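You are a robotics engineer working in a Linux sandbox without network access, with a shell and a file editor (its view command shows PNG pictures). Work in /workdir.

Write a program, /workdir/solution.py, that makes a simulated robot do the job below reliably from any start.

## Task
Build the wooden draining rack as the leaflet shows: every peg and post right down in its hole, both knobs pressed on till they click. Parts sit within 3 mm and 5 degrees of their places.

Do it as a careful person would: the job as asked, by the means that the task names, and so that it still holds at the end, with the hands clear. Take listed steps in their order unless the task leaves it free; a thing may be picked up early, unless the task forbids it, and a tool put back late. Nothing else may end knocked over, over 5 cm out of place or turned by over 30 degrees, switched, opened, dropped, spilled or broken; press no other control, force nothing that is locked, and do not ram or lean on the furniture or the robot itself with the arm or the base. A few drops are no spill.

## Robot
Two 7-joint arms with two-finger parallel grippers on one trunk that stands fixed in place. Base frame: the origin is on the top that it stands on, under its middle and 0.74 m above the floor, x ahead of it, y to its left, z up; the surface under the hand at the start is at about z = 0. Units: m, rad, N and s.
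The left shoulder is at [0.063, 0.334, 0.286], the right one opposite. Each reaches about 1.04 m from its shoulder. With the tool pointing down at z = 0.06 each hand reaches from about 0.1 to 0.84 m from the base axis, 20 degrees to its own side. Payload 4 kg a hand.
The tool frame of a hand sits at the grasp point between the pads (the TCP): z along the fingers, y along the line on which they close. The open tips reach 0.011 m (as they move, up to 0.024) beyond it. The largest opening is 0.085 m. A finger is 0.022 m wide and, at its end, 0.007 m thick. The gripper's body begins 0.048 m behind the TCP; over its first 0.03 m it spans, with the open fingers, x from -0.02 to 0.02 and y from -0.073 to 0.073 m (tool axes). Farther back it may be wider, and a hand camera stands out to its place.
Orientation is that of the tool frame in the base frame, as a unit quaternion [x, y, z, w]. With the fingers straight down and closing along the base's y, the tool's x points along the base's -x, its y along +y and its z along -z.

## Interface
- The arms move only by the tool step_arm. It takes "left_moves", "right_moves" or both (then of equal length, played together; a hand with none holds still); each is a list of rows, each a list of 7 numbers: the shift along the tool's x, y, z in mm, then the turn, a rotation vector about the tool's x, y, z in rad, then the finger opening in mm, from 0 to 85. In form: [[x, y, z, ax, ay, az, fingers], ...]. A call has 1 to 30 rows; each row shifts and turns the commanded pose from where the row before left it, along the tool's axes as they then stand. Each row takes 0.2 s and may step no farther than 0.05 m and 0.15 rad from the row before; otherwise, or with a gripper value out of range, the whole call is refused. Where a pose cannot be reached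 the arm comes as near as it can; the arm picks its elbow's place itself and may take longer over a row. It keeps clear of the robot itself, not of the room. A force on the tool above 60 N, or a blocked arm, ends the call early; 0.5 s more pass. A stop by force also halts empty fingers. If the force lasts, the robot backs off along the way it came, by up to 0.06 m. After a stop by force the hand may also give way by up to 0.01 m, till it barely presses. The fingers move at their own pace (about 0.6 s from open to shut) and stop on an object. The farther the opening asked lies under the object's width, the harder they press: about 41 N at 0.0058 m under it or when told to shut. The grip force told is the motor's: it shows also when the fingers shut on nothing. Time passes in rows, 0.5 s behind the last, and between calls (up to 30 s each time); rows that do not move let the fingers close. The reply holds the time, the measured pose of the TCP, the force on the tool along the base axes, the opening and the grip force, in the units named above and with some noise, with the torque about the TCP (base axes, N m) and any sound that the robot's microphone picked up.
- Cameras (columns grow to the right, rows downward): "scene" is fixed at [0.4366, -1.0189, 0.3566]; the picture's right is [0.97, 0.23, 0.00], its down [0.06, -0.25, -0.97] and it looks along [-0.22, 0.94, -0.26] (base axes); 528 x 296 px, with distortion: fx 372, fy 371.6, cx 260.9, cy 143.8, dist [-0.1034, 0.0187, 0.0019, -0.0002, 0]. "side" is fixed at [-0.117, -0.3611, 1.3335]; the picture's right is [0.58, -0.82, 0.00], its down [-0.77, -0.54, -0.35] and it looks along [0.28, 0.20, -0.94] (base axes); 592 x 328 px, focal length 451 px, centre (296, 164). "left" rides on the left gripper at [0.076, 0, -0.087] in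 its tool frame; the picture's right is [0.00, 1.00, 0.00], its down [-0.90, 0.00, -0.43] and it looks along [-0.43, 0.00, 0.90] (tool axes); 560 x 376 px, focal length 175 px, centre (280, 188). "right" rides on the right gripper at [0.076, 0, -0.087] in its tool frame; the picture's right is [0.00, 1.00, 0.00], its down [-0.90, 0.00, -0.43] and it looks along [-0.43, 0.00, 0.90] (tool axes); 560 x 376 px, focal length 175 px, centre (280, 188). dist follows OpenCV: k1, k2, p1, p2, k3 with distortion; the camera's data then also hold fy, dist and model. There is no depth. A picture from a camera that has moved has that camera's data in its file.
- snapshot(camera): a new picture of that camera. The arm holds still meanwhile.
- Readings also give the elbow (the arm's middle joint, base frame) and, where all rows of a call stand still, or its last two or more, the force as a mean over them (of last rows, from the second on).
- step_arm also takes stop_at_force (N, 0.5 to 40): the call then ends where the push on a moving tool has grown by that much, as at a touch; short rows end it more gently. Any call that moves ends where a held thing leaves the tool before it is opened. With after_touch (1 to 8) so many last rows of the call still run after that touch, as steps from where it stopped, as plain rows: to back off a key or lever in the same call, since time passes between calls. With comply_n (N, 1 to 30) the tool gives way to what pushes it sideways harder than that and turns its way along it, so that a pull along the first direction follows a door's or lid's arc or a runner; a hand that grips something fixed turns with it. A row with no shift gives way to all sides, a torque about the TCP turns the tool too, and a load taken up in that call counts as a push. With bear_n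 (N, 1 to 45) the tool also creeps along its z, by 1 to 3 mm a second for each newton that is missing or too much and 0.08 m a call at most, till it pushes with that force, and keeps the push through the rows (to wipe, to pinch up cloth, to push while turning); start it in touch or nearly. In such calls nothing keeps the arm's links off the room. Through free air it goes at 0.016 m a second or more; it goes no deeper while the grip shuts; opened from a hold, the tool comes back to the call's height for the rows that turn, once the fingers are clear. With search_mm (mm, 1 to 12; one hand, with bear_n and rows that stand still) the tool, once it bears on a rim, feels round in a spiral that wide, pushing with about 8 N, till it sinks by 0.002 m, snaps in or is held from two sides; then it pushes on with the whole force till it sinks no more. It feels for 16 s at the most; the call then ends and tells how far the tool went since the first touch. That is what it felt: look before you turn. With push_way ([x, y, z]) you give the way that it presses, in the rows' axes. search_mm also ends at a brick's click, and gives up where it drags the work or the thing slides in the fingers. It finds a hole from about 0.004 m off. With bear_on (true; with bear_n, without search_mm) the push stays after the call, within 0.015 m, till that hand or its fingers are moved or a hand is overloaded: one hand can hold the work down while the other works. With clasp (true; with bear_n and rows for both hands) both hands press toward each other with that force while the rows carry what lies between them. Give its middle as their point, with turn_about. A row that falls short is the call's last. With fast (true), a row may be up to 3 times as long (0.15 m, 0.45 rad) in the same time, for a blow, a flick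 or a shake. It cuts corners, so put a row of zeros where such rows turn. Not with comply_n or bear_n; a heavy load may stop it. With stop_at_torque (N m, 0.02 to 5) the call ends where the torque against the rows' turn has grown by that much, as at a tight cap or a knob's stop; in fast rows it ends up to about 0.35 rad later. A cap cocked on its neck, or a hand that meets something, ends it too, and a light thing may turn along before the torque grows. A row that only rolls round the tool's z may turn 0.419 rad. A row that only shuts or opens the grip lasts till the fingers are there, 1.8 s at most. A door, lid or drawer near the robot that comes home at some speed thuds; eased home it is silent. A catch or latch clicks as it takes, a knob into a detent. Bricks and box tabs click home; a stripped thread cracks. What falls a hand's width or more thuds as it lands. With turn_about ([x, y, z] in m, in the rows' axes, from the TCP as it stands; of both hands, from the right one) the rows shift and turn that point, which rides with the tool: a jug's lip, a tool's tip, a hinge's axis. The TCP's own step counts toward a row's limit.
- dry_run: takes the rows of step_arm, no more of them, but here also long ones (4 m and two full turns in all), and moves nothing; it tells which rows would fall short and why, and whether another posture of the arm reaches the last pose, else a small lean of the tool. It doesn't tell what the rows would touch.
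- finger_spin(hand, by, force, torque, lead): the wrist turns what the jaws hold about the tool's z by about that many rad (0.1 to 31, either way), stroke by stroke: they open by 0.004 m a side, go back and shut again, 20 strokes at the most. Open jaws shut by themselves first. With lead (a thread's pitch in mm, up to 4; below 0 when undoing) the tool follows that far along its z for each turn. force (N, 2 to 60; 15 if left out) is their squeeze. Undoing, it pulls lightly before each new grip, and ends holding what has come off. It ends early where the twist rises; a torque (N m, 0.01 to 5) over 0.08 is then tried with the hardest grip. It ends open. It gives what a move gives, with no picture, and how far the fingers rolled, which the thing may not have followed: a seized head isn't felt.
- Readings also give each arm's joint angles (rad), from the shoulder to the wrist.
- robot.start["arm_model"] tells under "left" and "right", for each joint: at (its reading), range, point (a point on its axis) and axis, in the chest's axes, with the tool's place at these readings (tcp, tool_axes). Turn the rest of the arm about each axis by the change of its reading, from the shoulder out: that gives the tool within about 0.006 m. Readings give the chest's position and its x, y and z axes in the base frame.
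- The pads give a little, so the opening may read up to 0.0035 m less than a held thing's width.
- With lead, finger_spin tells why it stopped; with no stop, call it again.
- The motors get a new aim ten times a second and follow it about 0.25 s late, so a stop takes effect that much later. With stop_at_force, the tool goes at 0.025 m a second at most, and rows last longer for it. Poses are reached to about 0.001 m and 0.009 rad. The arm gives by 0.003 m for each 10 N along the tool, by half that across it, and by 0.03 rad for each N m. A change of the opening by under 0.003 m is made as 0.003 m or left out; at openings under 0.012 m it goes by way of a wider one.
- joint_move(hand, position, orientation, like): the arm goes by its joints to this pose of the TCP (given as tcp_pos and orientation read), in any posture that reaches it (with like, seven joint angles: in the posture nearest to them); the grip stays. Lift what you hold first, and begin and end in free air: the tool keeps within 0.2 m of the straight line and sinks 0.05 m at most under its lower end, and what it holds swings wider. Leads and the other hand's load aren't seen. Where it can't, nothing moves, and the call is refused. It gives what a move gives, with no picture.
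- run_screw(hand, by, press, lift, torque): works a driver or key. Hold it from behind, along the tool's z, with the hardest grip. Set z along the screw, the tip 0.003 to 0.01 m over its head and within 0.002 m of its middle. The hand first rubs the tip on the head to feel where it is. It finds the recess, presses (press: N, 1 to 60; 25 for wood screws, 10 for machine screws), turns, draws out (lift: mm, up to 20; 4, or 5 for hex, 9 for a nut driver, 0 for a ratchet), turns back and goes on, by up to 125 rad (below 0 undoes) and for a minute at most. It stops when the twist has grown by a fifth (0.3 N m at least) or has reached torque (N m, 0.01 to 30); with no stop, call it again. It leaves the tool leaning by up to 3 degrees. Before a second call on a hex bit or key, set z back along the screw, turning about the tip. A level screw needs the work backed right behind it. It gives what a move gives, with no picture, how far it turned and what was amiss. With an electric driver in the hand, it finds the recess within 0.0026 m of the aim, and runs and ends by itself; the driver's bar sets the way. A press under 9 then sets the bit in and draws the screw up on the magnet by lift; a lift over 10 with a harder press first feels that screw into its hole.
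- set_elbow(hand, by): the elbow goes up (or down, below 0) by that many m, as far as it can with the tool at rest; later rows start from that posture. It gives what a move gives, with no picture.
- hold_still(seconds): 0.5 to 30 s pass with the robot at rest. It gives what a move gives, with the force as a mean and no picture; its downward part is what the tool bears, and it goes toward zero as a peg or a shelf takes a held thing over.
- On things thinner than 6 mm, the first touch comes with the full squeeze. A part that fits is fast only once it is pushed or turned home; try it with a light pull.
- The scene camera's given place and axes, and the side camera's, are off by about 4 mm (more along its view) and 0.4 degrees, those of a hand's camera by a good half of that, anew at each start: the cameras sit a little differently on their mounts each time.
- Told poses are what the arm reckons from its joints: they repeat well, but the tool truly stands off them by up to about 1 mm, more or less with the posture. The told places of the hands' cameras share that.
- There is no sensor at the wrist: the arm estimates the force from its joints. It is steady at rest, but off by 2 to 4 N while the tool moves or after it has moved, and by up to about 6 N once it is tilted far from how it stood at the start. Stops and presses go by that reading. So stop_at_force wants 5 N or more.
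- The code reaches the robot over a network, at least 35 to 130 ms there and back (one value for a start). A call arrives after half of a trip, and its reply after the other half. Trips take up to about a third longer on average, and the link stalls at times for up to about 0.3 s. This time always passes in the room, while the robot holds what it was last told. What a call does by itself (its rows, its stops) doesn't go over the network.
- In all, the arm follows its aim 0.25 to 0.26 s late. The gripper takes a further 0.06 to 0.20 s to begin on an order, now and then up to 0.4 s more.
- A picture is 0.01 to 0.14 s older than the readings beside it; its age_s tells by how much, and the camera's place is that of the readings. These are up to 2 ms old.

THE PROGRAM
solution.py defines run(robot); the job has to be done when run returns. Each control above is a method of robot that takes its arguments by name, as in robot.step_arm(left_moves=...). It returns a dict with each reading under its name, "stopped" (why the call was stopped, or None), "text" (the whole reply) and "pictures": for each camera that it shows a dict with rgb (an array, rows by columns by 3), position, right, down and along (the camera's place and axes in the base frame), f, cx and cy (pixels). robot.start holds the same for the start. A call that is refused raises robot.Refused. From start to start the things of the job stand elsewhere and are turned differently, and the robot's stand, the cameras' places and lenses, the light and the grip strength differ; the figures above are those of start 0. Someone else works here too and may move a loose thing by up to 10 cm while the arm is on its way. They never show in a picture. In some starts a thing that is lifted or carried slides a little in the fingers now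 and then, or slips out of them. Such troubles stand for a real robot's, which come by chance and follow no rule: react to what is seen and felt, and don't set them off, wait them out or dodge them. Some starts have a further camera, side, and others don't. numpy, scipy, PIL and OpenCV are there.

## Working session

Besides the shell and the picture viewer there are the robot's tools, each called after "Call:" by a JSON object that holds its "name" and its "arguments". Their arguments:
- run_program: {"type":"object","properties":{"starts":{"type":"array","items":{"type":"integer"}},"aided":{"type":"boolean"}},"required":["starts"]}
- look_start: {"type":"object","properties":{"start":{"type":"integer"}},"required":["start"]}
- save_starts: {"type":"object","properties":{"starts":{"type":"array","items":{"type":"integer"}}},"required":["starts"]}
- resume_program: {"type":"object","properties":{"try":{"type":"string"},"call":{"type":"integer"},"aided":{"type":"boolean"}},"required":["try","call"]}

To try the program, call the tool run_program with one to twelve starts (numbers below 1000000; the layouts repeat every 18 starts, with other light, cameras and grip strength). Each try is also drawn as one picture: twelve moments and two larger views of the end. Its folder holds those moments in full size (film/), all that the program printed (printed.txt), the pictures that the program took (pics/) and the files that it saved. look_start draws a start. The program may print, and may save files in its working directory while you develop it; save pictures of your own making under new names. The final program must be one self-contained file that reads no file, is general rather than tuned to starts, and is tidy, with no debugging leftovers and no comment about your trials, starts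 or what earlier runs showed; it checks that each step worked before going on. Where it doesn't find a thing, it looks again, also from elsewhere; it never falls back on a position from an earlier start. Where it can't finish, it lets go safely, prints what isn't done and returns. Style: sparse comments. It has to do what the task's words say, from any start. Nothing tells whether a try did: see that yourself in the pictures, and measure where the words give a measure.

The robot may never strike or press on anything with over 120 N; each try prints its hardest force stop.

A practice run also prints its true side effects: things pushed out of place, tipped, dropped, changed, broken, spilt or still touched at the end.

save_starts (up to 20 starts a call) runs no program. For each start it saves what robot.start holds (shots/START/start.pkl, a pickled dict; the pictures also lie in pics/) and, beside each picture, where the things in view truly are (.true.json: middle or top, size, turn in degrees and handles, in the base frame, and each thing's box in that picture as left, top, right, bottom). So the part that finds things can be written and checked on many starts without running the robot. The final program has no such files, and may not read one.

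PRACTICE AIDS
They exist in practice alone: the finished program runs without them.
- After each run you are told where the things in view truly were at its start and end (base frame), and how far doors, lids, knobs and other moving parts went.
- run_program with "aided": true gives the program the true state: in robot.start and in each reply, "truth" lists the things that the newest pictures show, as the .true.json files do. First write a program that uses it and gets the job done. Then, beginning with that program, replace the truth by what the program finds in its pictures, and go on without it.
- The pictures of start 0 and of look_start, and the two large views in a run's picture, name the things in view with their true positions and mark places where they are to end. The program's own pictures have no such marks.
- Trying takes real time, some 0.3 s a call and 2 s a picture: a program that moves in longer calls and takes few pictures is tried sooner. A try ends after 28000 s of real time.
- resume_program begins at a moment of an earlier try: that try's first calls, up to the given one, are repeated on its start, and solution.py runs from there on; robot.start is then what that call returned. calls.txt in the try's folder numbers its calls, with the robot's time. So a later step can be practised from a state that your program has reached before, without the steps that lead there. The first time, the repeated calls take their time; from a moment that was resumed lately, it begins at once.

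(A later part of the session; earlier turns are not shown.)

```bash
cd /workdir && cat src/a_geom.py src/c_arm.py
```

```text
"""Builds the wooden draining rack: posts, rail, knobs, two rows of pegs, pot."""
import contextlib
import copy
import dataclasses
import functools
import itertools

import cv2
import numpy as np
from scipy import ndimage
from scipy.optimize import least_squares, minimize
from scipy.spatial import ConvexHull
from scipy.spatial.transform import Rotation

# Parts, in metres. A pose on the table is (x, y, yaw).
BASE = (0.300, 0.144, 0.030)
HOLDER = (0.220, 0.084, 0.024)
RAIL = (0.292, 0.024, 0.014)
POST_HOLES = [(-0.128, 0.052), (0.128, 0.052)]
PEG_HOLES = [(u, v) for v in (0.012, -0.046) for u in (-0.115, -0.075, -0.035, 0.005)]
POT_HOLE = (0.085, -0.020)
BORES = ([(*h, 0.0082) for h in POST_HOLES] + [(*h, 0.0063) for h in PEG_HOLES]
         + [(*POT_HOLE, 0.0284)])
RAIL_BORES = [(-0.128, 0.0, 0.006), (0.128, 0.0, 0.006)]
SOCKETS = [(u, v) for u in (0.09, 0.045, 0.0, -0.045, -0.09) for v in (-0.0225, 0.0225)]
SOCKET_BORES = [(u, v, 0.0087 if u > 0.08 else 0.0067) for u, v in SOCKETS]
SOCKET_FLOOR, HOLE_FLOOR = 0.008, 0.010
SHOULDER = 0.135
RAIL_LEVEL = HOLE_FLOOR + SHOULDER

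HOVER, SIGHT = 0.008, 0.045
CAMERA = np.array([0.076, 0.0, -0.087])
UP = np.array([0.0, 0.0, 1.0])
NOTHING = np.zeros((0, 3))


def wrap(a):
    return (a + np.pi) % (2 * np.pi) - np.pi


def heading(a):
    return np.stack([np.cos(a), np.sin(a)], -1)


def turn(v, a):
    v = np.asarray(v, float)
    c, s = np.cos(a), np.sin(a)
    return np.stack([c * v[..., 0] - s * v[..., 1], s * v[..., 0] + c * v[..., 1]], -1)


def place(pose, uv):
    return turn(uv, pose[2]) + np.asarray(pose[:2])


def lift(xy, z):
    xy = np.asarray(xy, float)[..., :2]
    return np.concatenate([xy, np.broadcast_to(z, xy.shape[:-1])[..., None]], -1)


def norm(v):
    return np.linalg.norm(v, axis=-1)


def frame(psi, tilt=0.0):
    """Tool axes: the camera's side faces psi, and the hand leans to that side by tilt."""
    c, s, ct, st = np.cos(psi), np.sin(psi), np.cos(tilt), np.sin(tilt)
    return np.array([[c * ct, s, -c * st], [s * ct, -c, -s * st], [-st, 0.0, -ct]])


def pointing(psi, tilt):
    return -lift(heading(psi) * np.sin(tilt)[..., None], np.cos(tilt))


def spin(yaw):
    return Rotation.from_rotvec(yaw * UP).as_matrix()


def step(x, lo, hi):
    return np.clip((x - lo) / (hi - lo), 0, 1)


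def box(x, y, z):
    return np.array(list(itertools.product(x, y, z)), float)


def slab(size):
    return box((-size[0] / 2, size[0] / 2), (-size[1] / 2, size[1] / 2), (0, size[2]))


def lathe(*profile, at=(0, 0)):
    """The corners of a round solid, from (radius, height) pairs."""
    ring = heading(np.arange(24) * np.pi / 12)
    return np.vstack([lift(at + radius * ring, z) for radius, z in profile])


def finger_reach(gap):
    return 0.024 - 0.057 * (1 - np.sqrt(1 - ((gap / 2 - 0.0057) / 0.057) ** 2))


def gripper_solids(gap):
    """Convex pieces of the hand in the tool frame: pads, links, palm, then the rest."""
    h, tip = gap / 2, finger_reach(gap)
    knuckle = -0.070 - 0.26 * gap
    pads, links = [], []
    for s in (-1, 1):
        pads.append(box((-0.011, 0.011), (s * h, s * (h + 0.008)), (tip - 0.042, tip)))
        joint = box((-0.02, 0.02), (s * h, s * (h + 0.016)), (tip - 0.055, tip - 0.042))
        links.append(np.vstack([joint, box((-0.02, 0.02), (s * 0.006, s * 0.02), (-0.08,))]))
        joint = box((-0.015, 0.015), (s * h, s * (h + 0.029)), (tip - 0.055, tip - 0.042))
        links.append(np.vstack([joint, box((-0.015, 0.015), (s * 0.045, s * 0.067), (knuckle,))]))
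    palm = np.vstack([box((-0.02, 0.02), (-0.022, 0.022), (-0.048,)),
                      box((-0.02, 0.02), (-0.043, 0.043), (-0.08, -0.1))])
    rest = [lathe((0.039, -0.095), (0.039, -0.16)), lathe((0.046, -0.16), (0.046, -0.34)),
            box((-0.057, -0.02), (-0.018, 0.018), (-0.08, -0.125)),
            box((0.062, 0.099), (-0.014, 0.014), (-0.083, -0.118)),
            box((0.03, 0.083), (-0.047, 0.047), (-0.135, -0.18))]
    return pads + links + [palm] + rest


def skin(solids, spacing=0.004):
    """Points all over the faces of convex solids."""
    points = []
    for solid in solids:
        for corners in solid[ConvexHull(solid).simplices]:
            n = int(norm(corners - np.roll(corners, 1, 0)).max() / spacing) + 1
            i, j = np.triu_indices(n + 1)
            points.append(np.stack([i, j - i, n - j], 1) / n @ corners)
    return np.vstack(points)


def thinned(points, cell):
    return points[np.unique(np.floor(points / cell) @ (1, 1024, 1024 ** 2), return_index=True)[1]]


def underside(points, cell=0.005):
    """The lowest of the points over each small patch of ground."""
    points = points[np.argsort(points[:, 2])]
    return points[np.unique(np.floor(points[:, :2] / cell) @ (1, 4096), return_index=True)[1]]


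@functools.lru_cache(None)
def gripper_skin(gap):
    return skin(gripper_solids(gap))


@functools.lru_cache(None)
def gripper_underside(gap, tilt):
    return underside(gripper_skin(gap) @ frame(0.0, tilt).T)


@functools.lru_cache(None)
def gripper_shell(gap, tilt):
    front = gripper_skin(gap)[gripper_skin(gap)[:, 2] > -0.2]
    return np.vstack([thinned(front, 0.01) @ frame(0.0, tilt).T, gripper_underside(gap, tilt)])


def gripper_depth(gap, tilt):
    """How far the hand's lowest point lies under the TCP."""
    return -(np.vstack(gripper_solids(gap)) @ frame(0.0, tilt)[2]).min()


class Kind:
    """A sort of part: its convex pieces, where it meets the pads, the leans at which it rests, its openings."""

    def __init__(self, name, solids, grip=0.0, pinch=0.0, rests=(0.0,), mouths=()):
        self.name, self.solids, self.grip, self.pinch, self.rests, self.mouths = name, solids, grip, pinch, rests, mouths
        self.width = 2 * max(s[:, 1].max() for s in solids)
        self.height = max(s[:, 2].max() for s in solids)
        self.opening, self.loose = self.width + 0.018, self.width + 0.014
        self.corners, self.cloud = np.vstack(solids), thinned(skin(solids, 0.006), 0.008)
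        size = np.ptp(self.corners, axis=0)
        self.length, self.middle = size.max(), self.height / 2 * UP
        self.probes = np.linspace(-0.5, 0.5, 12)[:, None] * np.eye(3)[size.argmax()] * (self.length - 0.006) + self.middle


BOARD = Kind('base', [slab(BASE)])
BLOCK = Kind('holder', [slab(HOLDER)])
BAR = Kind('rail', [slab(RAIL)], 0.007, 0.0195,
           mouths=[lathe((r, z), at=(u, v)) for u, v, r in RAIL_BORES for z in (0, RAIL[2])])
PEG = Kind('peg', [lathe((0.005, 0), (0.006, 0.001), (0.006, 0.094), (0.005, 0.095))], 0.084, 0.006, (0, np.pi / 2))
POST = Kind('post', [lathe((0.007, 0), (0.008, 0.001), (0.008, SHOULDER)),
                     lathe((0.005, SHOULDER), (0.005, 0.160), (0.004, 0.161))], 0.118, 0.004, (0, np.pi / 2))
KNOB = Kind('knob', [lathe((0.0095, 0), (0.0113, 0.003), (0.012, 0.012), (0.011, 0.017), (0.009, 0.021),
                           (0.006, 0.0238), (0.002, 0.025))], 0.013, 0.0175, (0, 1.55, 2.76), [lathe((0.005, 0))])
POT = Kind('pot', [lathe((0.0275, 0), (0.0275, 0.095))], 0.075, 0.004, (0, np.pi / 2, np.pi), [lathe((0.025, 0.095))])


class Part:
    """A thing's pose: the middle of its foot and its axes. Riders go where it goes; range is how far off it may be."""

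    def __init__(self, kind, origin=(0, 0, 0), yaw=0.0):
        self.kind, self.origin, self.axes = kind, np.array(origin, float), spin(yaw)
        self.riders, self.range = [], np.inf

    def at(self, points):
        return np.asarray(points) @ self.axes.T + self.origin

    def solids(self):
        return [self.at(s) for s in self.kind.solids]

    @property
    def lean(self):
        return np.arccos(np.clip(self.axes[2, 2], -1, 1))

    @property
    def middle(self):
        return self.at(self.kind.middle)

    @property
    def top(self):
        return max(s[:, 2].max() for s in self.solids())

    @property
    def pose(self):
        return np.r_[self.origin[:2], np.arctan2(self.axes[1, 0], self.axes[0, 0])]

    def put(self, pose):
        """Moves it level to the pose, and tells how far its corners went."""
        before, origin, swing = self.solids()[0], self.origin, spin(pose[2] - self.pose[2])
        for p in self.riders + [self]:
            p.origin, p.axes = swing @ (p.origin - origin) + lift(pose, origin[2]), swing @ p.axes
        return norm(self.solids()[0] - before).max()


# ---------------------------------------------------------------- moving

class Trouble(Exception):
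    """A step went wrong in a way that calls for a fresh look: at the parts named, or else at everything."""

    def __init__(self, text, *parts):
        super().__init__(text)
        self.parts = parts


class Lost(Exception):
    """The job cannot be finished."""


class Arm:
    """One arm. A pose is (x, y, z, psi, tilt); psi is not wrapped, so it tells how the wrist is wound."""

    UPPER, FORE, HAND = 0.4208, 0.3143, 0.3095

    def __init__(self, robot, name):
        self.robot, self.name = robot, name
        self.side = 1 if name == 'left' else -1
        self.shoulder = lift(robot.start['arm_model'][name]['point'][0], 0.0) + robot.start['chest position']
        self.mount = np.zeros(6)
        self.load = self.hold = None
        self.opening = 0.085
        self.heard = ''
        self.unwind(robot.start)

    def unwind(self, reply):
        self.read(reply)
        near = self.bearing(self.pose) - self.side * reply[self.name + '_joint angles'][6]
        self.pose[3] = near + wrap(self.pose[3] - near)

    def read(self, reply, psi=0.0):
        self.tcp = np.array(reply[self.name + '_tcp_pos'], float)
        self.axes = Rotation.from_quat(reply[self.name + '_orientation']).as_matrix()
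        self.gap = reply[self.name + '_finger_gap']
        self.force = np.array(reply[self.name + '_wrist_force'], float)
        self.stopped = reply.get('stopped')
        self.heard += reply['text']
        a = self.axes
        self.pose = np.r_[self.tcp, psi + wrap(np.arctan2(a[0, 1], -a[1, 1]) - psi), np.arctan2(-a[2, 0], -a[2, 2])]
        if self.load:
            self.load.origin, self.load.axes = self.tcp + a @ self.hold[0], a @ self.hold[1]

    def carry(self, part):
        self.load = part
        if part:
            self.hold = self.axes.T @ (part.origin - self.tcp), self.axes.T @ part.axes

    def cargo(self):
        """Points of the held part in the tool frame."""
        return self.load.kind.cloud @ self.hold[1].T + self.hold[0] if self.load else NOTHING

    def look(self):
        picture = self.robot.snapshot(camera=self.name)['pictures'][self.name]
        return View(picture, self.gap, self.mount)

    def wrist(self, pose):
        return pose[..., :3] - self.HAND * pointing(pose[..., 3], pose[..., 4]) - self.shoulder

    def bearing(self, pose):
        w = self.wrist(pose)
        return np.arctan2(w[..., 1], w[..., 0])

    def posture(self, pose):
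        """With the elbow up: the span from shoulder to wrist, and the wrist's bend, skew and roll."""
        w, tool = self.wrist(pose), pointing(pose[..., 3], pose[..., 4])
        span = norm(w)[..., None]
        line = w / span
        across = UP - line * line[..., 2:]
        along = (self.UPPER ** 2 - self.FORE ** 2 + span ** 2) / (2 * span)
        elbow = along * line + np.sqrt(np.maximum(self.UPPER ** 2 - along ** 2, 0)) * across / norm(across)[..., None]
        fore = (w - elbow) / self.FORE
        cosine = (fore * tool).sum(-1)
        out = fore - tool * cosine[..., None]
        skew = wrap(np.arctan2(out[..., 1], out[..., 0]) - self.bearing(pose))
        return span[..., 0], np.arccos(np.clip(cosine, -1, 1)), abs(skew), abs(pose[..., 3] - self.bearing(pose) - skew)

    def strain(self, pose):
        """How near a pose is to the arm's limits: 0 is easy, 100 out of reach."""
        span, bend, skew, roll = self.posture(pose)
        other = norm((self.wrist(pose) + self.shoulder * (0, 2, 0))[..., :2])
        soft = (3 * step(-span, -0.29, -0.25) + 3 * step(span, 0.64, 0.72) + 3 * step(roll, 2.3, 2.9)
                + 2 * step(skew, 0.5, 1.5) + 2 * step(-bend, -0.4, -0.1) + 3 * step(bend, 1.6, 2.0)
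                + 8 * step(-other, -0.22, -0.1))
        return soft + 100 * ((span < 0.25) | (span > 0.722) | (roll > 2.9) | (bend > 2.0))

    def rows(self, path, opening):
        rows, p, axes = [], self.tcp, self.axes
        for pose in path:
            new = frame(*pose[3:])
            rows.append(np.r_[axes.T @ (pose[:3] - p) * 1000, Rotation.from_matrix(axes.T @ new).as_rotvec(),
                              opening * 1000].tolist())
            p, axes = pose[:3], new
        return rows

    def can(self, path):
        """Asks the robot whether it can follow the path."""
        path = np.array([self.pose, *path])
        index, keep = np.arange(len(path)), [0, len(path) - 1]
        while len(keep) < 31:
            line = np.stack([np.interp(index, keep, c) for c in path[keep].T], 1)
            nearest = abs(path[:, None, 3] - path[keep, 3]) + 9 * (abs(index[:, None] - keep) > 12)
            off = norm((path - line) * (1, 1, 1, 0.1, 0.2)) + 0.02 * (nearest.min(1) > 0.5)
            if off.max() < 0.003:
                break
            keep = sorted(keep + [off.argmax()])
        try:
            reply = self.robot.dry_run(**{self.name + '_moves': self.rows(path[keep[1:]], self.opening)})
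        except self.robot.Refused as e:
            note('refused', e)
            return False
        note('   dry', self.name, len(keep), reply['text'][:250])
        return 'fall short' not in reply['text']

    def send(self, rows, psi, **how):
        reply = self.robot.step_arm(**{self.name + '_moves': rows}, **how)
        self.read(reply, psi)
        note_move(self, reply, rows, how)
        if self.load and self.gap < self.load.kind.width - 0.006:
            part, self.load = self.load, None
            self.unwind(self.robot.hold_still(seconds=3))
            raise Trouble('the %s slipped out of the fingers' % part.kind.name, part)
        return reply

    def follow(self, path, opening=None, **how):
        """Goes through the poses, and tells whether it arrived."""
        self.opening = self.opening if opening is None else opening
        path = dense([self.pose, *path])
        for leg in np.array_split(path, -(-len(path) // 30)):
            reply = self.send(self.rows(leg, self.opening), leg[-1, 3], **how)
            if reply['stopped'] or norm(self.tcp - leg[-1, :3]) > 0.008 or abs(self.pose - leg[-1]).max() > 0.04:
                self.unwind(reply)
                return False
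        return True

    def swing(self, pose):
        """Goes to a pose high above the table by the joints, into the posture with the elbow up."""
        bearing = self.bearing(pose)
        like = [-bearing, 0.0, 0.0, 1.55, 0.0, 1.6, self.side * (bearing - pose[3])]
        try:
            self.unwind(self.robot.joint_move(hand=self.name, position=pose[:3].tolist(), like=like,
                                              orientation=Rotation.from_matrix(frame(*pose[3:])).as_quat().tolist()))
        except self.robot.Refused as e:
            note('refused', e)
        note('swing', self.name, self.pose)
        return norm(self.tcp - pose[:3]) < 0.02

    def shift(self, by, pace=0.04, **how):
        """Moves straight without turning, and tells whether something stopped it."""
        n = int(norm(by) / pace) + 1
        row = [*(self.axes.T @ by * 1000 / n), 0.0, 0.0, 0.0, self.opening * 1000]
        return bool(self.send([row] * n, self.pose[3], **how)['stopped'])

    def grip(self, opening):
        self.opening = opening
        self.send([[0.0] * 6 + [opening * 1000]] * 2, self.pose[3])

    def press(self, force, rows=3, **how):
        """Bears straight down."""
        return self.send([[0.0] * 6 + [self.opening * 1000]] * rows, self.pose[3], bear_n=force,
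                         push_way=(-self.axes[2]).tolist(), **how)


def dense(path):
    """The poses of a path, after its first, in steps that a row can take."""
    poses = []
    for a, b in zip(path, path[1:]):
        n = max(norm(b[:3] - a[:3]) / 0.04, norm(b[3:] - a[3:]) / 0.135)
        if n > 1e-4 or not poses:
            poses += list(np.linspace(a, b, int(n) + 2)[1:])
    return np.array(poses)


def raised(pose, by):
    return pose + [0, 0, by, 0, 0]


def spread(points, poses):
    """Points given about the TCP at psi = 0, set at each of the poses."""
    xy = turn(points[:, :2], poses[:, 3:4]) + poses[:, None, :2]
    return np.concatenate([xy, points[:, 2:] + poses[:, None, 2:3]], -1)


class Relief:
    """The heights of all that stands in the way, widened by several margins; the widest assumes the worst.

    A roof is a slab that the hand may pass under.
    """

    MARGINS = {0.002: 30.0, 0.004: 4.0, 0.008: 1.5, 0.014: 0.7, 0.022: 0.3}

    def __init__(self, likely, worst, roof=None):
        self.maps, self.roof = {}, roof
        for margin in self.MARGINS:
            wide = cv2.dilate(likely if margin < 0.02 else worst, FINE.disc(margin))
            self.maps[margin] = np.where(wide > 0, wide + margin, -1.0)

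    def hand(self, gap, tilt):
        return (gripper_shell if self.roof else gripper_underside)(round(gap, 3), round(tilt, 2))

    def depths(self, points, *margins):
        """For each margin, how deep the points lie in something."""
        index, beside = FINE.index(points), np.inf
        if self.roof:
            beside = (abs((points - self.roof.middle) @ self.roof.axes) - np.ptp(self.roof.kind.corners, axis=0) / 2).max(-1)
        return [np.maximum(self.maps[m][index] - points[..., 2], m - beside) for m in margins]

    def overlap(self, points, margin):
        return self.depths(points, margin)[0].max(-1)

    def crowding(self, points):
        inside = [(depth > 0).sum(-1) for depth in self.depths(points, *self.MARGINS)]
        return sum(w * (n > 0) for w, n in zip(self.MARGINS.values(), inside)) + inside[0] + 0.01 * inside[-1]

    def route(self, arm, start, goal, opening, load, via):
        """Up, round the shoulder over everything, and down. The load's points are in the tool frame."""
        ends = np.array([start, goal])
        knots = np.c_[norm(arm.wrist(ends)[:, :2]), arm.bearing(ends), ends[:, 3:]]
        if via:
            middle = knots[0] + np.array([[0.15], [0.85]]) * (knots[1] - knots[0])
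            middle[:, 0], middle[:, 3] = via, 0
            knots = np.insert(knots, 1, middle, 0)
        counts = norm(np.diff(knots, axis=0) * (33, 33 * knots[:, 0].max(), 7.5, 7.5)).astype(int) + 2
        line = np.vstack([knots[:1]] + [np.linspace(a, b, n)[1:] for a, b, n in zip(knots, knots[1:], counts)])
        back = arm.shoulder + arm.HAND * pointing(line[:, 2], line[:, 3])
        poses = np.c_[back[:, :2] + line[:, :1] * heading(line[:, 1]), np.zeros(len(line)), line[:, 2:]]
        needed, lowest = [], []
        for pose in poses:
            points = np.vstack([gripper_underside(round(opening, 2), round(pose[4], 1)),
                                load @ frame(0.0, pose[4]).T])
            needed.append(self.overlap(spread(points, pose[None]), 0.022)[0])
            lowest.append(points[:, 2].min())
        levels = np.arange(0, 0.5, 0.01)
        span, bend, _, _ = arm.posture(poses[:, None] + levels[:, None] * np.eye(5)[2])
        ceiling = (levels * ((span < 0.7) & (bend < 1.85))).max(1)
        floor = ((levels + 0.01) * (span < 0.255)).max(1)
        cruise = 0.07 - np.array(lowest) if len(load) else np.maximum(0.2 - np.array(lowest), ends[:, 2].max())
        z = np.max([ndimage.maximum_filter1d(needed, 3), np.minimum(cruise, ceiling), floor], 0)
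        z[[0, -1]] = np.maximum(z[[0, -1]], ends[:, 2])
        poses[:, 2] = np.minimum(np.maximum.accumulate(z), np.maximum.accumulate(z[::-1])[::-1])
        return dense([start, *poses, goal])

    def routes(self, arm, start, goal, opening, load):
        """Several ways there, the easiest first."""
        paths = [self.route(arm, start, goal, opening, load, via) for via in (None, 0.42, 0.54, 0.32)]
        return sorted(paths, key=lambda p: arm.strain(p).max() + 0.05 * arm.strain(p).sum() + 0.1 * len(p) + 100 * (p[:, 2].max() > 0.47))
```

```bash
cd /workdir && cat src/d_afallen.py src/d_bench.py
```

```text
# ---------------------------------------------------------------- finding what has fallen

def local_mean(image, weight, sigma):
    return cv2.GaussianBlur(image * (weight + 1e-4), (0, 0), sigma) / cv2.GaussianBlur(weight + 1e-4, (0, 0), sigma)


class Clues:
    """What a view says for or against a fallen part, pixel by pixel.

    The layers: what counts for any face of it, what counts only for faces lit from
    above, what counts for its dark openings, and pale streaks on the table.
    """

    def __init__(self, view, kind, base, holder, known):
        self.view, free = view, view.without(known).free
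        solid, lit, dark, streak = np.zeros((4, *free.shape), np.float32)
        if kind is BAR:
            solid = (view.wood - 0.5) * ~view.silhouette(base.solids(), 2)
            dark = step(local_mean(view.light, view.wood, 8) - view.light, 0.2, 0.7) - 0.4
        elif kind in (KNOB, POT):
            solid = np.maximum(view.teal - 0.5, -0.5 * step(view.light, -1.9, -1.3))
            bore = step(local_mean(view.light, view.teal, 20) - view.light, 0.15, 0.6) - 0.4
            dark = bore if kind is KNOB else step(-view.light, 0.6, 1.1) - 0.5
        else:
            tan = step(view.yellow, -0.25, -0.15) * step(view.yellow - view.red + 0.1 * view.light, -0.13, -0.07)
            stands = view.silhouette(base.solids() + holder.solids())
            inside, outside = (ndimage.binary_erosion(m, iterations=2, border_value=1) for m in (stands, ~stands))
            pale = view.light - 2 * view.red
            streak = tan * step(pale - local_mean(pale, view.table * outside * free, 6), 0.07, 0.22) * outside
            solid, lit = (tan - 0.5) * inside, streak - 0.3 * outside
        self.layers = np.float32(np.stack([solid, lit, dark, streak], -1) * free[..., None])
        self.layers[0] = 0
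        self.sums = self.layers.cumsum(1) - self.layers / 2

    def within(self, points):
        """Each layer's total over the outline of these points."""
        hull = cv2.convexHull(np.float32(self.view.project(points)))[:, 0]
        hull = np.vstack([hull, hull[:1]])
        length = np.r_[0, np.cumsum(norm(hull[1:] - hull[:-1]))]
        u, v = (np.float32(np.interp(np.linspace(0, length[-1], 241), length, c)) for c in hull.T)
        sums = cv2.remap(self.sums, u[None, 1::2], v[None, 1::2], cv2.INTER_LINEAR, borderMode=cv2.BORDER_REPLICATE)
        return (v[2::2] - v[:-2:2]) @ sums[0]

    def pixel(self, point):
        """The area that a pixel covers at this point."""
        offset = point - self.view.pos
        return max(offset @ self.view.axes[:, 2], 0) ** 3 / norm(offset) / self.view.f ** 2

    def support(self, kind, origin, axes):
        """How much the view speaks for the part lying so."""
        solids = [s @ axes.T + origin for s in kind.solids]
        steep = axes[2, 2] ** 2
        total = sum(self.within(s) for s in solids) @ (1, 1 - steep, 0, 0)
        if kind in (PEG, POST):
            total += 4 * steep * self.within(solids[-1][-24:] if axes[2, 2] > 0 else solids[0][:24])[1]
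        for mouth in kind.mouths:
            ring = mouth @ axes.T + origin
            if (self.view.pos - ring[0]) @ axes[:, 2] * (mouth[0, 2] - kind.height / 2) > 0:
                total += 2 * self.within(ring)[2]
        return total

    def grain(self, kind, origin, axes):
        """How far a pale streak runs on past the ends of a rod lying so, as the table's grain does."""
        beyond = [(kind.solids[0] + way * (kind.height + 0.004) * UP) @ axes.T + origin for way in (-1, 1)]
        return (1 - axes[2, 2] ** 2) * sum(self.within(s)[3] for s in beyond) / 2


def attitude(yaw, lean, roll):
    return Rotation.from_euler('ZYX', [yaw, lean, roll]).as_matrix()


def attitudes(kind):
    """The ways in which a part may lie, as yaw, lean and roll, and whether it rests so by itself."""
    pace = min(0.018 / kind.length, 0.5)
    limit = {BAR: 0.6, PEG: np.pi / 2, KNOB: 0}.get(kind, np.pi)
    leans = [(a, False) for a in np.arange(pace, limit, pace)] + [(a, True) for a in kind.rests]
    for (lean, rests), roll in itertools.product(leans, (0, np.pi / 2) if kind is BAR else (0,)):
        count = int(2 * np.pi / pace * (1 if kind is BAR else np.sin(lean))) + 1
        for yaw in np.arange(count) * 2 * np.pi / count:
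            yield np.array([yaw, lean, roll]), rests


def guesses(clues, kind, ground, area):
    """Likely poses, from dropping the part onto the ground in every attitude wherever the views show something."""
    cells, heights = COARSE.xy[area], np.arange(0.002, 0.2, 0.004)
    volume = np.zeros((*COARSE.shape, len(heights), 2), np.float32)
    points = lift(cells[:, None] + 0 * heights[:, None], heights)
    for c in clues:
        uv = np.float32(c.view.project(points))
        volume[area] += np.concatenate([cv2.remap(c.layers, part, None, cv2.INTER_LINEAR)[..., :2]
                                        for part in np.array_split(uv, 4)]) / len(clues)
    peaks = volume.sum(-1).max(-1)
    hot = peaks >= max(np.sort(peaks, None)[-400], 0.1)
    cells = COARSE.xy[area & (cv2.dilate(np.uint8(hot), COARSE.disc(0.012)) > 0)]
    found = []
    for angles, rests in attitudes(kind) if len(cells) else ():
        axes = attitude(*angles)
        steep = axes[2, 2] ** 2
        probes, outer = ((p - kind.middle) @ axes.T for p in (kind.probes, kind.corners))
        ij = COARSE.index(cells[:, None] + probes[:, :2])
        sunk = probes[:, 2].min() - outer[:, 2].min()
        z = (ground[ij] - probes[:, 2]).max(1) + sunk
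        values = volume[(*ij, np.clip((z[:, None] + probes[:, 2]) / 0.004, 0, len(heights) - 1).astype(int))]
        score = values.mean(1) @ (1, 1 - steep) + 0.5 * steep * values[:, probes[:, 2].argmax(), 1] + 0.03 * rests
        k = score.argmax()
        found.append((score[k], np.r_[cells[k], z[k], angles], rests))
    best = []
    for _, pose, rests in sorted(found, key=lambda f: -f[0]):
        marks = (kind.probes[[0, -1]] - kind.middle) @ attitude(*pose[3:]).T + pose[:3]
        if len(best) < 14 and all(norm(marks - m).max() > 0.012 or (r, p[5]) != (rests, pose[5]) for p, r, m in best):
            best.append((pose, rests, marks))
    return [b[:2] for b in best]


def polish(clues, kind, pose, rests):
    """The pose near this one that the views speak for most, and how much they do."""
    swing = 0.008 / kind.length
    steps = np.diag([0.003, 0.003, 0.003, swing, swing, 0])[[0, 1, 3] if rests else [0, 1, 2, 3, 4]]
    clues = sorted(clues, key=lambda c: norm(c.view.pos - pose[:3]) - c.view.sees(pose[:3]))[:6]
    weights = np.array([c.pixel(pose[:3]) for c in clues]) / (kind.width * kind.length * len(clues))

    def doubt(x):
        trial = pose + x @ steps
        axes = attitude(*trial[3:])
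        return -weights @ [c.support(kind, trial[:3] - axes @ kind.middle, axes) for c in clues]
    simplex = np.vstack([np.zeros(len(steps)), np.eye(len(steps))])
    best = minimize(doubt, simplex[0], method='Nelder-Mead',
                    options=dict(initial_simplex=simplex, xatol=0.05, fatol=0.001, maxfev=160))
    pose = pose + best.x @ steps
    axes = attitude(*pose[3:])
    grain = weights @ [c.grain(kind, pose[:3] - axes @ kind.middle, axes) for c in clues]
    return (1 + 0.08 * rests) * (-best.fun - grain), pose, rests


# ---------------------------------------------------------------- knowing where things are

LOOKS = {BOARD: ('wood', [0.028]), BAR: ('wood', [0.012]), BLOCK: ('slate', [0.02]),
         KNOB: ('teal', [0.013]), POT: ('teal', [0.015, 0.08])}


def pixel_move(view, point, shift):
    """The level move of a point that shifts it so in the picture."""
    return view.back(view.project(point) + shift, point[2]) - point


def trace(view, part, reach, low=-1.0, high=1.0):
    """How far a round part's outline between two of its heights lies from where it is thought to be."""
    uv, normal, points = (np.vstack(x) for x in zip(*[outline(view, s) for s in part.solids()]))
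    height = (points - part.origin) @ part.axes[:, 2]
    keep = (height >= low) & (height <= high)
    if keep.sum() < 6:
        return np.zeros(3), 0.0
    if part.kind is KNOB or (part.kind is POT and high > 0.05):
        image, contrast = -view.red, 0.1
    else:
        image = view.jade if part.kind is POT else view.gold
        inside = np.percentile(view.pick(image, uv[keep] - 3 * normal[keep]), 70)
        contrast = 0.15 * max(inside, 0.1)
    middle = points[keep].mean(0)
    pixels = max(reach * view.f / norm(middle - view.pos), 2.0)
    shift, agree = match(view, image, uv[keep], normal[keep], pixels, contrast)
    return pixel_move(view, middle, shift), agree


class Bench:
    """The parts, and the heights of whatever else stands on the table."""

    def __init__(self, arms):
        self.base, self.holder, self.rail, self.pot = Part(BOARD), Part(BLOCK), Part(BAR), Part(POT)
        self.knobs = [Part(KNOB), Part(KNOB)]
        self.rods = [Part(POST, (*uv, SOCKET_FLOOR)) for uv in SOCKETS[:2]]
        self.rods += [Part(PEG, (*uv, SOCKET_FLOOR)) for uv in SOCKETS[2:]]
        self.holder.riders = list(self.rods)
        self.parts = [self.base, self.holder, self.rail, self.pot, *self.knobs, *self.rods]
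        for part in (self.holder, self.pot):
            part.put((-1.0, 0.0, 0.0))
        self.columns = [lathe((0.05, 0), (0.05, 0.36), at=arm.shoulder[:2]) for arm in arms]
        self.columns += [lathe((0.042, 0), (0.042, 0.12)), box((-0.15, 0.02), (-0.02, 0.02), (0, 0.5))]
        self.clutter = np.full(FINE.shape, 0.28, np.float32)
        self.table = np.zeros(COARSE.shape, bool)
        self.confirmed = []

    def others(self, *skip):
        return [p for p in self.parts if p not in skip]

    def heights(self, *skip):
        """The heights of all but these parts: as they are likely to be, and at worst."""
        known = FINE.paint(self.columns + [s for p in self.others(*skip) for s in p.solids()])
        inward = cv2.distanceTransform(np.uint8(self.clutter > 0), cv2.DIST_L2, 5) * FINE.cell
        return np.maximum(known, np.minimum(self.clutter, 0.02 + 1.7 * inward)), np.maximum(known, self.clutter)

    def relief(self, *skip):
        return Relief(*self.heights(*skip))

    def nooks(self, part, level):
        """The relief for work close above a level, and under the rail."""
        roof = self.rail if self.rail in self.base.riders else None
        return Relief(*(h * (h > level + 0.001) for h in self.heights(part, roof)), roof)

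    def room(self, part, level):
        """For each place, how far it is from the table's edge and from anything higher than the level."""
        free = (self.heights(part)[1] <= level + 0.001) & self.table[COARSE.index(FINE.xy)]
        return cv2.distanceTransform(np.uint8(free), cv2.DIST_L2, 5) * FINE.cell

    def free_spots(self, part):
        room = np.minimum(self.room(part, 0.0), 0.09) - 0.03 * norm(FINE.xy - part.middle[:2])
        room[(FINE.xy[..., 0] < 0.12) | (abs(FINE.xy[..., 1]) > 0.55)] = -1
        spots = []
        while len(spots) < 10 and room.max() > 0.025:
            spots.append((room.max(), FINE.xy[np.unravel_index(room.argmax(), room.shape)]))
            room[norm(FINE.xy - spots[-1][1]) < 0.06] = -1
        return spots

    def ground(self, holes=True):
        """The heights of the faces that a part may fall on."""
        heights = COARSE.paint(self.base.solids() + self.holder.solids())
        for stand, bores, floor in ((self.base, BORES, HOLE_FLOOR), (self.holder, SOCKET_BORES, SOCKET_FLOOR)) * holes:
            for u, v, r in bores:
                heights[norm(COARSE.xy - place(stand.pose, (u, v))) < r] = floor
        return heights

    def level(self, point):
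        height = float(self.ground(False)[COARSE.index(point)])
        return height * (height < point[2])

    def astray(self):
        """The loose parts that don't stand upright on the table."""
        return [p for p in self.others(*self.base.riders, *self.holder.riders) if p.lean > 0.05 or p.origin[2] > 0.004]

    def clear_view(self, view, part):
        """The view without the things that may hide the part."""
        return view.without([p for p in self.others(part) if p.top > min(part.top, 0.04) + 1e-6])

    def refit(self, view, part, reach):
        """A standing part's pose as the view shows it, and the share of its edges that agree."""
        view = self.clear_view(view, part)
        if part.kind not in SHAPES:
            move, agree = trace(view, part, 1.5 * reach)
            return part.pose + move, agree
        pose, agree = SHAPES[part.kind].fit(view, part.pose, 0, 0)
        if agree < 0.85:
            wider = SHAPES[part.kind].fit(view, part.pose, reach, 6 * reach)
            pose, agree = wider if wider[1] > max(agree + 0.1, 0.6) else (pose, agree)
        return pose, agree

    def locate(self, views, part, reach):
        """The same, from the two best of the nearest views."""
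        fits = [self.refit(v, part, reach) for v in self.nearest(views, lift(part.origin, part.top))[:4]]
        poses, agree = zip(*sorted(fits, key=lambda fit: -fit[1])[:2])
        return np.average(poses, 0, np.array(agree) ** 4 + 1e-9), np.mean(agree)

    def sight(self, view, part):
        """Corrects a standing part's place from one view, and tells whether it is there."""
        pose, agree = self.refit(view, part, 0.006)
        note('   sight', part.kind.name, (pose - part.pose) * 1000, agree)
        if agree > 0.5:
            part.put(pose)
        return agree > (0.15 if part in self.confirmed else 0.4)

    def nearest(self, views, point):
        return sorted(views, key=lambda v: norm(v.pos - point) - v.sees(point))

    def area(self, part):
        return self.table & (norm(COARSE.xy - part.origin[:2]) < part.range)

    def stayed(self, views, part):
        """Tells whether the part is still where it was, and if so corrects its place."""
        if part.range > 0.2:
            return False
        pose, agree = self.locate(views, part, 0.005)
        note('   stayed', part.kind.name, (pose - part.pose) * 1000, agree)
        if agree > 0.65:
            part.put(pose)
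        return agree > 0.65

    def find(self, views, part, known):
        """Searches for a standing part by its colour and edges, and tells whether it found it."""
        kind, views = part.kind, [v.without(known, 3) for v in views]
        layer, heights = LOOKS[kind]
        image = np.min([COARSE.mosaic(views, layer, z) for z in heights], 0) * self.table
        size = np.ptp(kind.solids[0], axis=0) if kind in SHAPES else (kind.width,)
        former, best = part.pose, (0.0, part.pose)
        for score, pose in COARSE.spots(image, size, 3, self.area(part)):
            pose[2] = former[2] + wrap(2 * (pose[2] - former[2])) / 2
            for flip in [0, np.pi][:(score > 0.15) * (1 + (kind is BOARD))]:
                part.put(pose + [0, 0, flip])
                if kind in SHAPES:
                    part.put(SHAPES[kind].search(self.nearest(views, part.origin)[:3], part.pose, 0.018, 0.07))
                else:
                    part.put(self.locate(views, part, 0.27 * kind.width)[0])
                if kind is BLOCK:
                    self.face_holder(views)
                fitted, agree = self.locate(views, part, 0.005)
                note('   find', kind.name, score, fitted, agree)
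                if agree + score > best[0] and agree > 0.45:
                    best = (agree + score, fitted)
        part.put(best[1])
        return best[0] > 0.8

    def hunt(self, views, part, known, reach, seats):
        """Searches for a part that may lie anyhow, or sit at one of the seats, and tells whether it found it."""
        kind = part.kind
        clues = [Clues(v, kind, self.base, self.holder, known) for v in views]
        cluttered = cv2.erode(self.clutter, FINE.disc(0.02))[FINE.index(COARSE.xy)] > 0
        area = self.table & ~cluttered & (norm(COARSE.xy - part.middle[:2]) < reach)
        starts = guesses(clues, kind, self.ground(), area)
        starts += [(np.r_[seat + kind.middle, self.base.pose[2], 0, 0], True) for seat in seats]
        found = sorted([polish(clues, kind, *start) for start in starts], key=lambda f: -f[0])
        note('   hunt', kind.name, len(views), [(f[0], f[1][:3], f[1][3:5], int(f[2])) for f in found[:2]])
        if not found or found[0][0] < 0.045:
            return False
        pose = found[0][1]
        up = attitude(*pose[3:])[:, 2]
        if kind is not BAR:
            up *= -1 if kind is PEG and up[2] < 0 else 1
            pose[3:5] = np.arctan2(up[1], up[0]), np.arctan2(norm(up[:2]), up[2])
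        part.axes = attitude(*pose[3:])
        part.origin = pose[:3] - part.axes @ kind.middle
        return True

    def shows(self, views, part):
        """Tells whether the views bear out the part's pose, or at least don't speak against it."""
        clues = [Clues(v, part.kind, self.base, self.holder, self.others(part, self.base, self.holder)) for v in views]
        support = [c.support(part.kind, part.origin, part.axes) * c.pixel(part.middle) for c in clues]
        note('   shows', part.kind.name, np.array(support) / (part.kind.width * part.kind.length))
        return np.mean(support) > -0.02 * part.kind.width * part.kind.length

    def face_holder(self, views):
        """Turns the holder so that the posts are at the end where tall edges show."""
        scores, posts = [], [p for p in self.holder.riders if p.kind is POST]
        for _ in range(2):
            self.holder.put(self.holder.pose + [0, 0, np.pi])
            total = 0.0
            for view, post in itertools.product(views, posts):
                uv, normal, points = outline(view, post.solids()[0])
                keep = (points[:, 2] > 0.11) & view.sees(points)
                image = np.log(view.grey + 10)
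                rises = [view.rises(s * image, uv[keep], normal[keep], 2.0)[1] for s in (-1, 1)]
                total += step(np.maximum(*rises), 0.02, 0.08).sum() - 0.4 * keep.sum()
            scores.append(total)
        note('   face', scores)
        if scores[0] > scores[1]:
            self.holder.put(self.holder.pose + [0, 0, np.pi])

    def find_table(self, views):
        bare = cv2.morphologyEx(np.uint8(COARSE.mosaic(views, 'table', 0.0) > 0.5), cv2.MORPH_OPEN, COARSE.disc(0.008))
        labels, _ = ndimage.label(bare)
        sizes = np.bincount(labels.flat) * (np.arange(labels.max() + 1) > 0)
        cells = np.argwhere(sizes[labels] > 0.2 * sizes.max())[:, ::-1].astype(np.int32)
        self.table = cv2.fillConvexPoly(np.zeros_like(bare), cv2.convexHull(cells), 1) > 0

    def find_all(self, views, skip):
        """Finds the parts that stand on the table, and returns those that it misses."""
        if not self.table.any():
            self.find_table(views)
        loose = [p for p in (self.base, self.holder, self.rail, self.pot, *self.knobs)
                 if p not in self.base.riders + skip]
        self.confirmed = [p for p in loose if self.stayed(views, p)]
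        known, missed = self.confirmed + self.base.riders * (self.base in self.confirmed), []
        for part in loose:
            if part in known:
                continue
            if self.find(views, part, known):
                known += [part, *part.riders]
                part.range = 0.16
            else:
                missed.append(part)
        return missed

    def map_clutter(self, views):
        """Whatever hides the table and is no part counts as high as no view sees the table through it."""
        def bare(xy, z):
            points = lift(xy, z)
            seen = np.array([v.sees(points) for v in views])
            return (seen & np.array([v.sample(v.table, points) > 0.6 for v in views])).sum(0), seen.sum(0)
        parts = cv2.dilate(COARSE.paint([s for p in self.parts for s in p.solids()]), COARSE.disc(0.012)) > 0
        free, seen = bare(COARSE.xy, 0.0)
        covered = (free <= 0.25 * seen) & ~parts & (COARSE.xy[..., 0] > 0.12)
        covered = cv2.morphologyEx(np.uint8(covered), cv2.MORPH_OPEN, COARSE.disc(0.012)) > 0
        heights = np.zeros(COARSE.shape, np.float32)
        for z in np.arange(0.04, 0.29, 0.02):
            heights[covered] = z
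            free, seen = bare(COARSE.xy[covered], z)
            covered[covered] = free <= (seen > 3)
        heights = np.where(heights > 0, cv2.morphologyEx(heights, cv2.MORPH_CLOSE, COARSE.disc(0.024)), 0)
        self.clutter = heights[COARSE.index(FINE.xy)]
```

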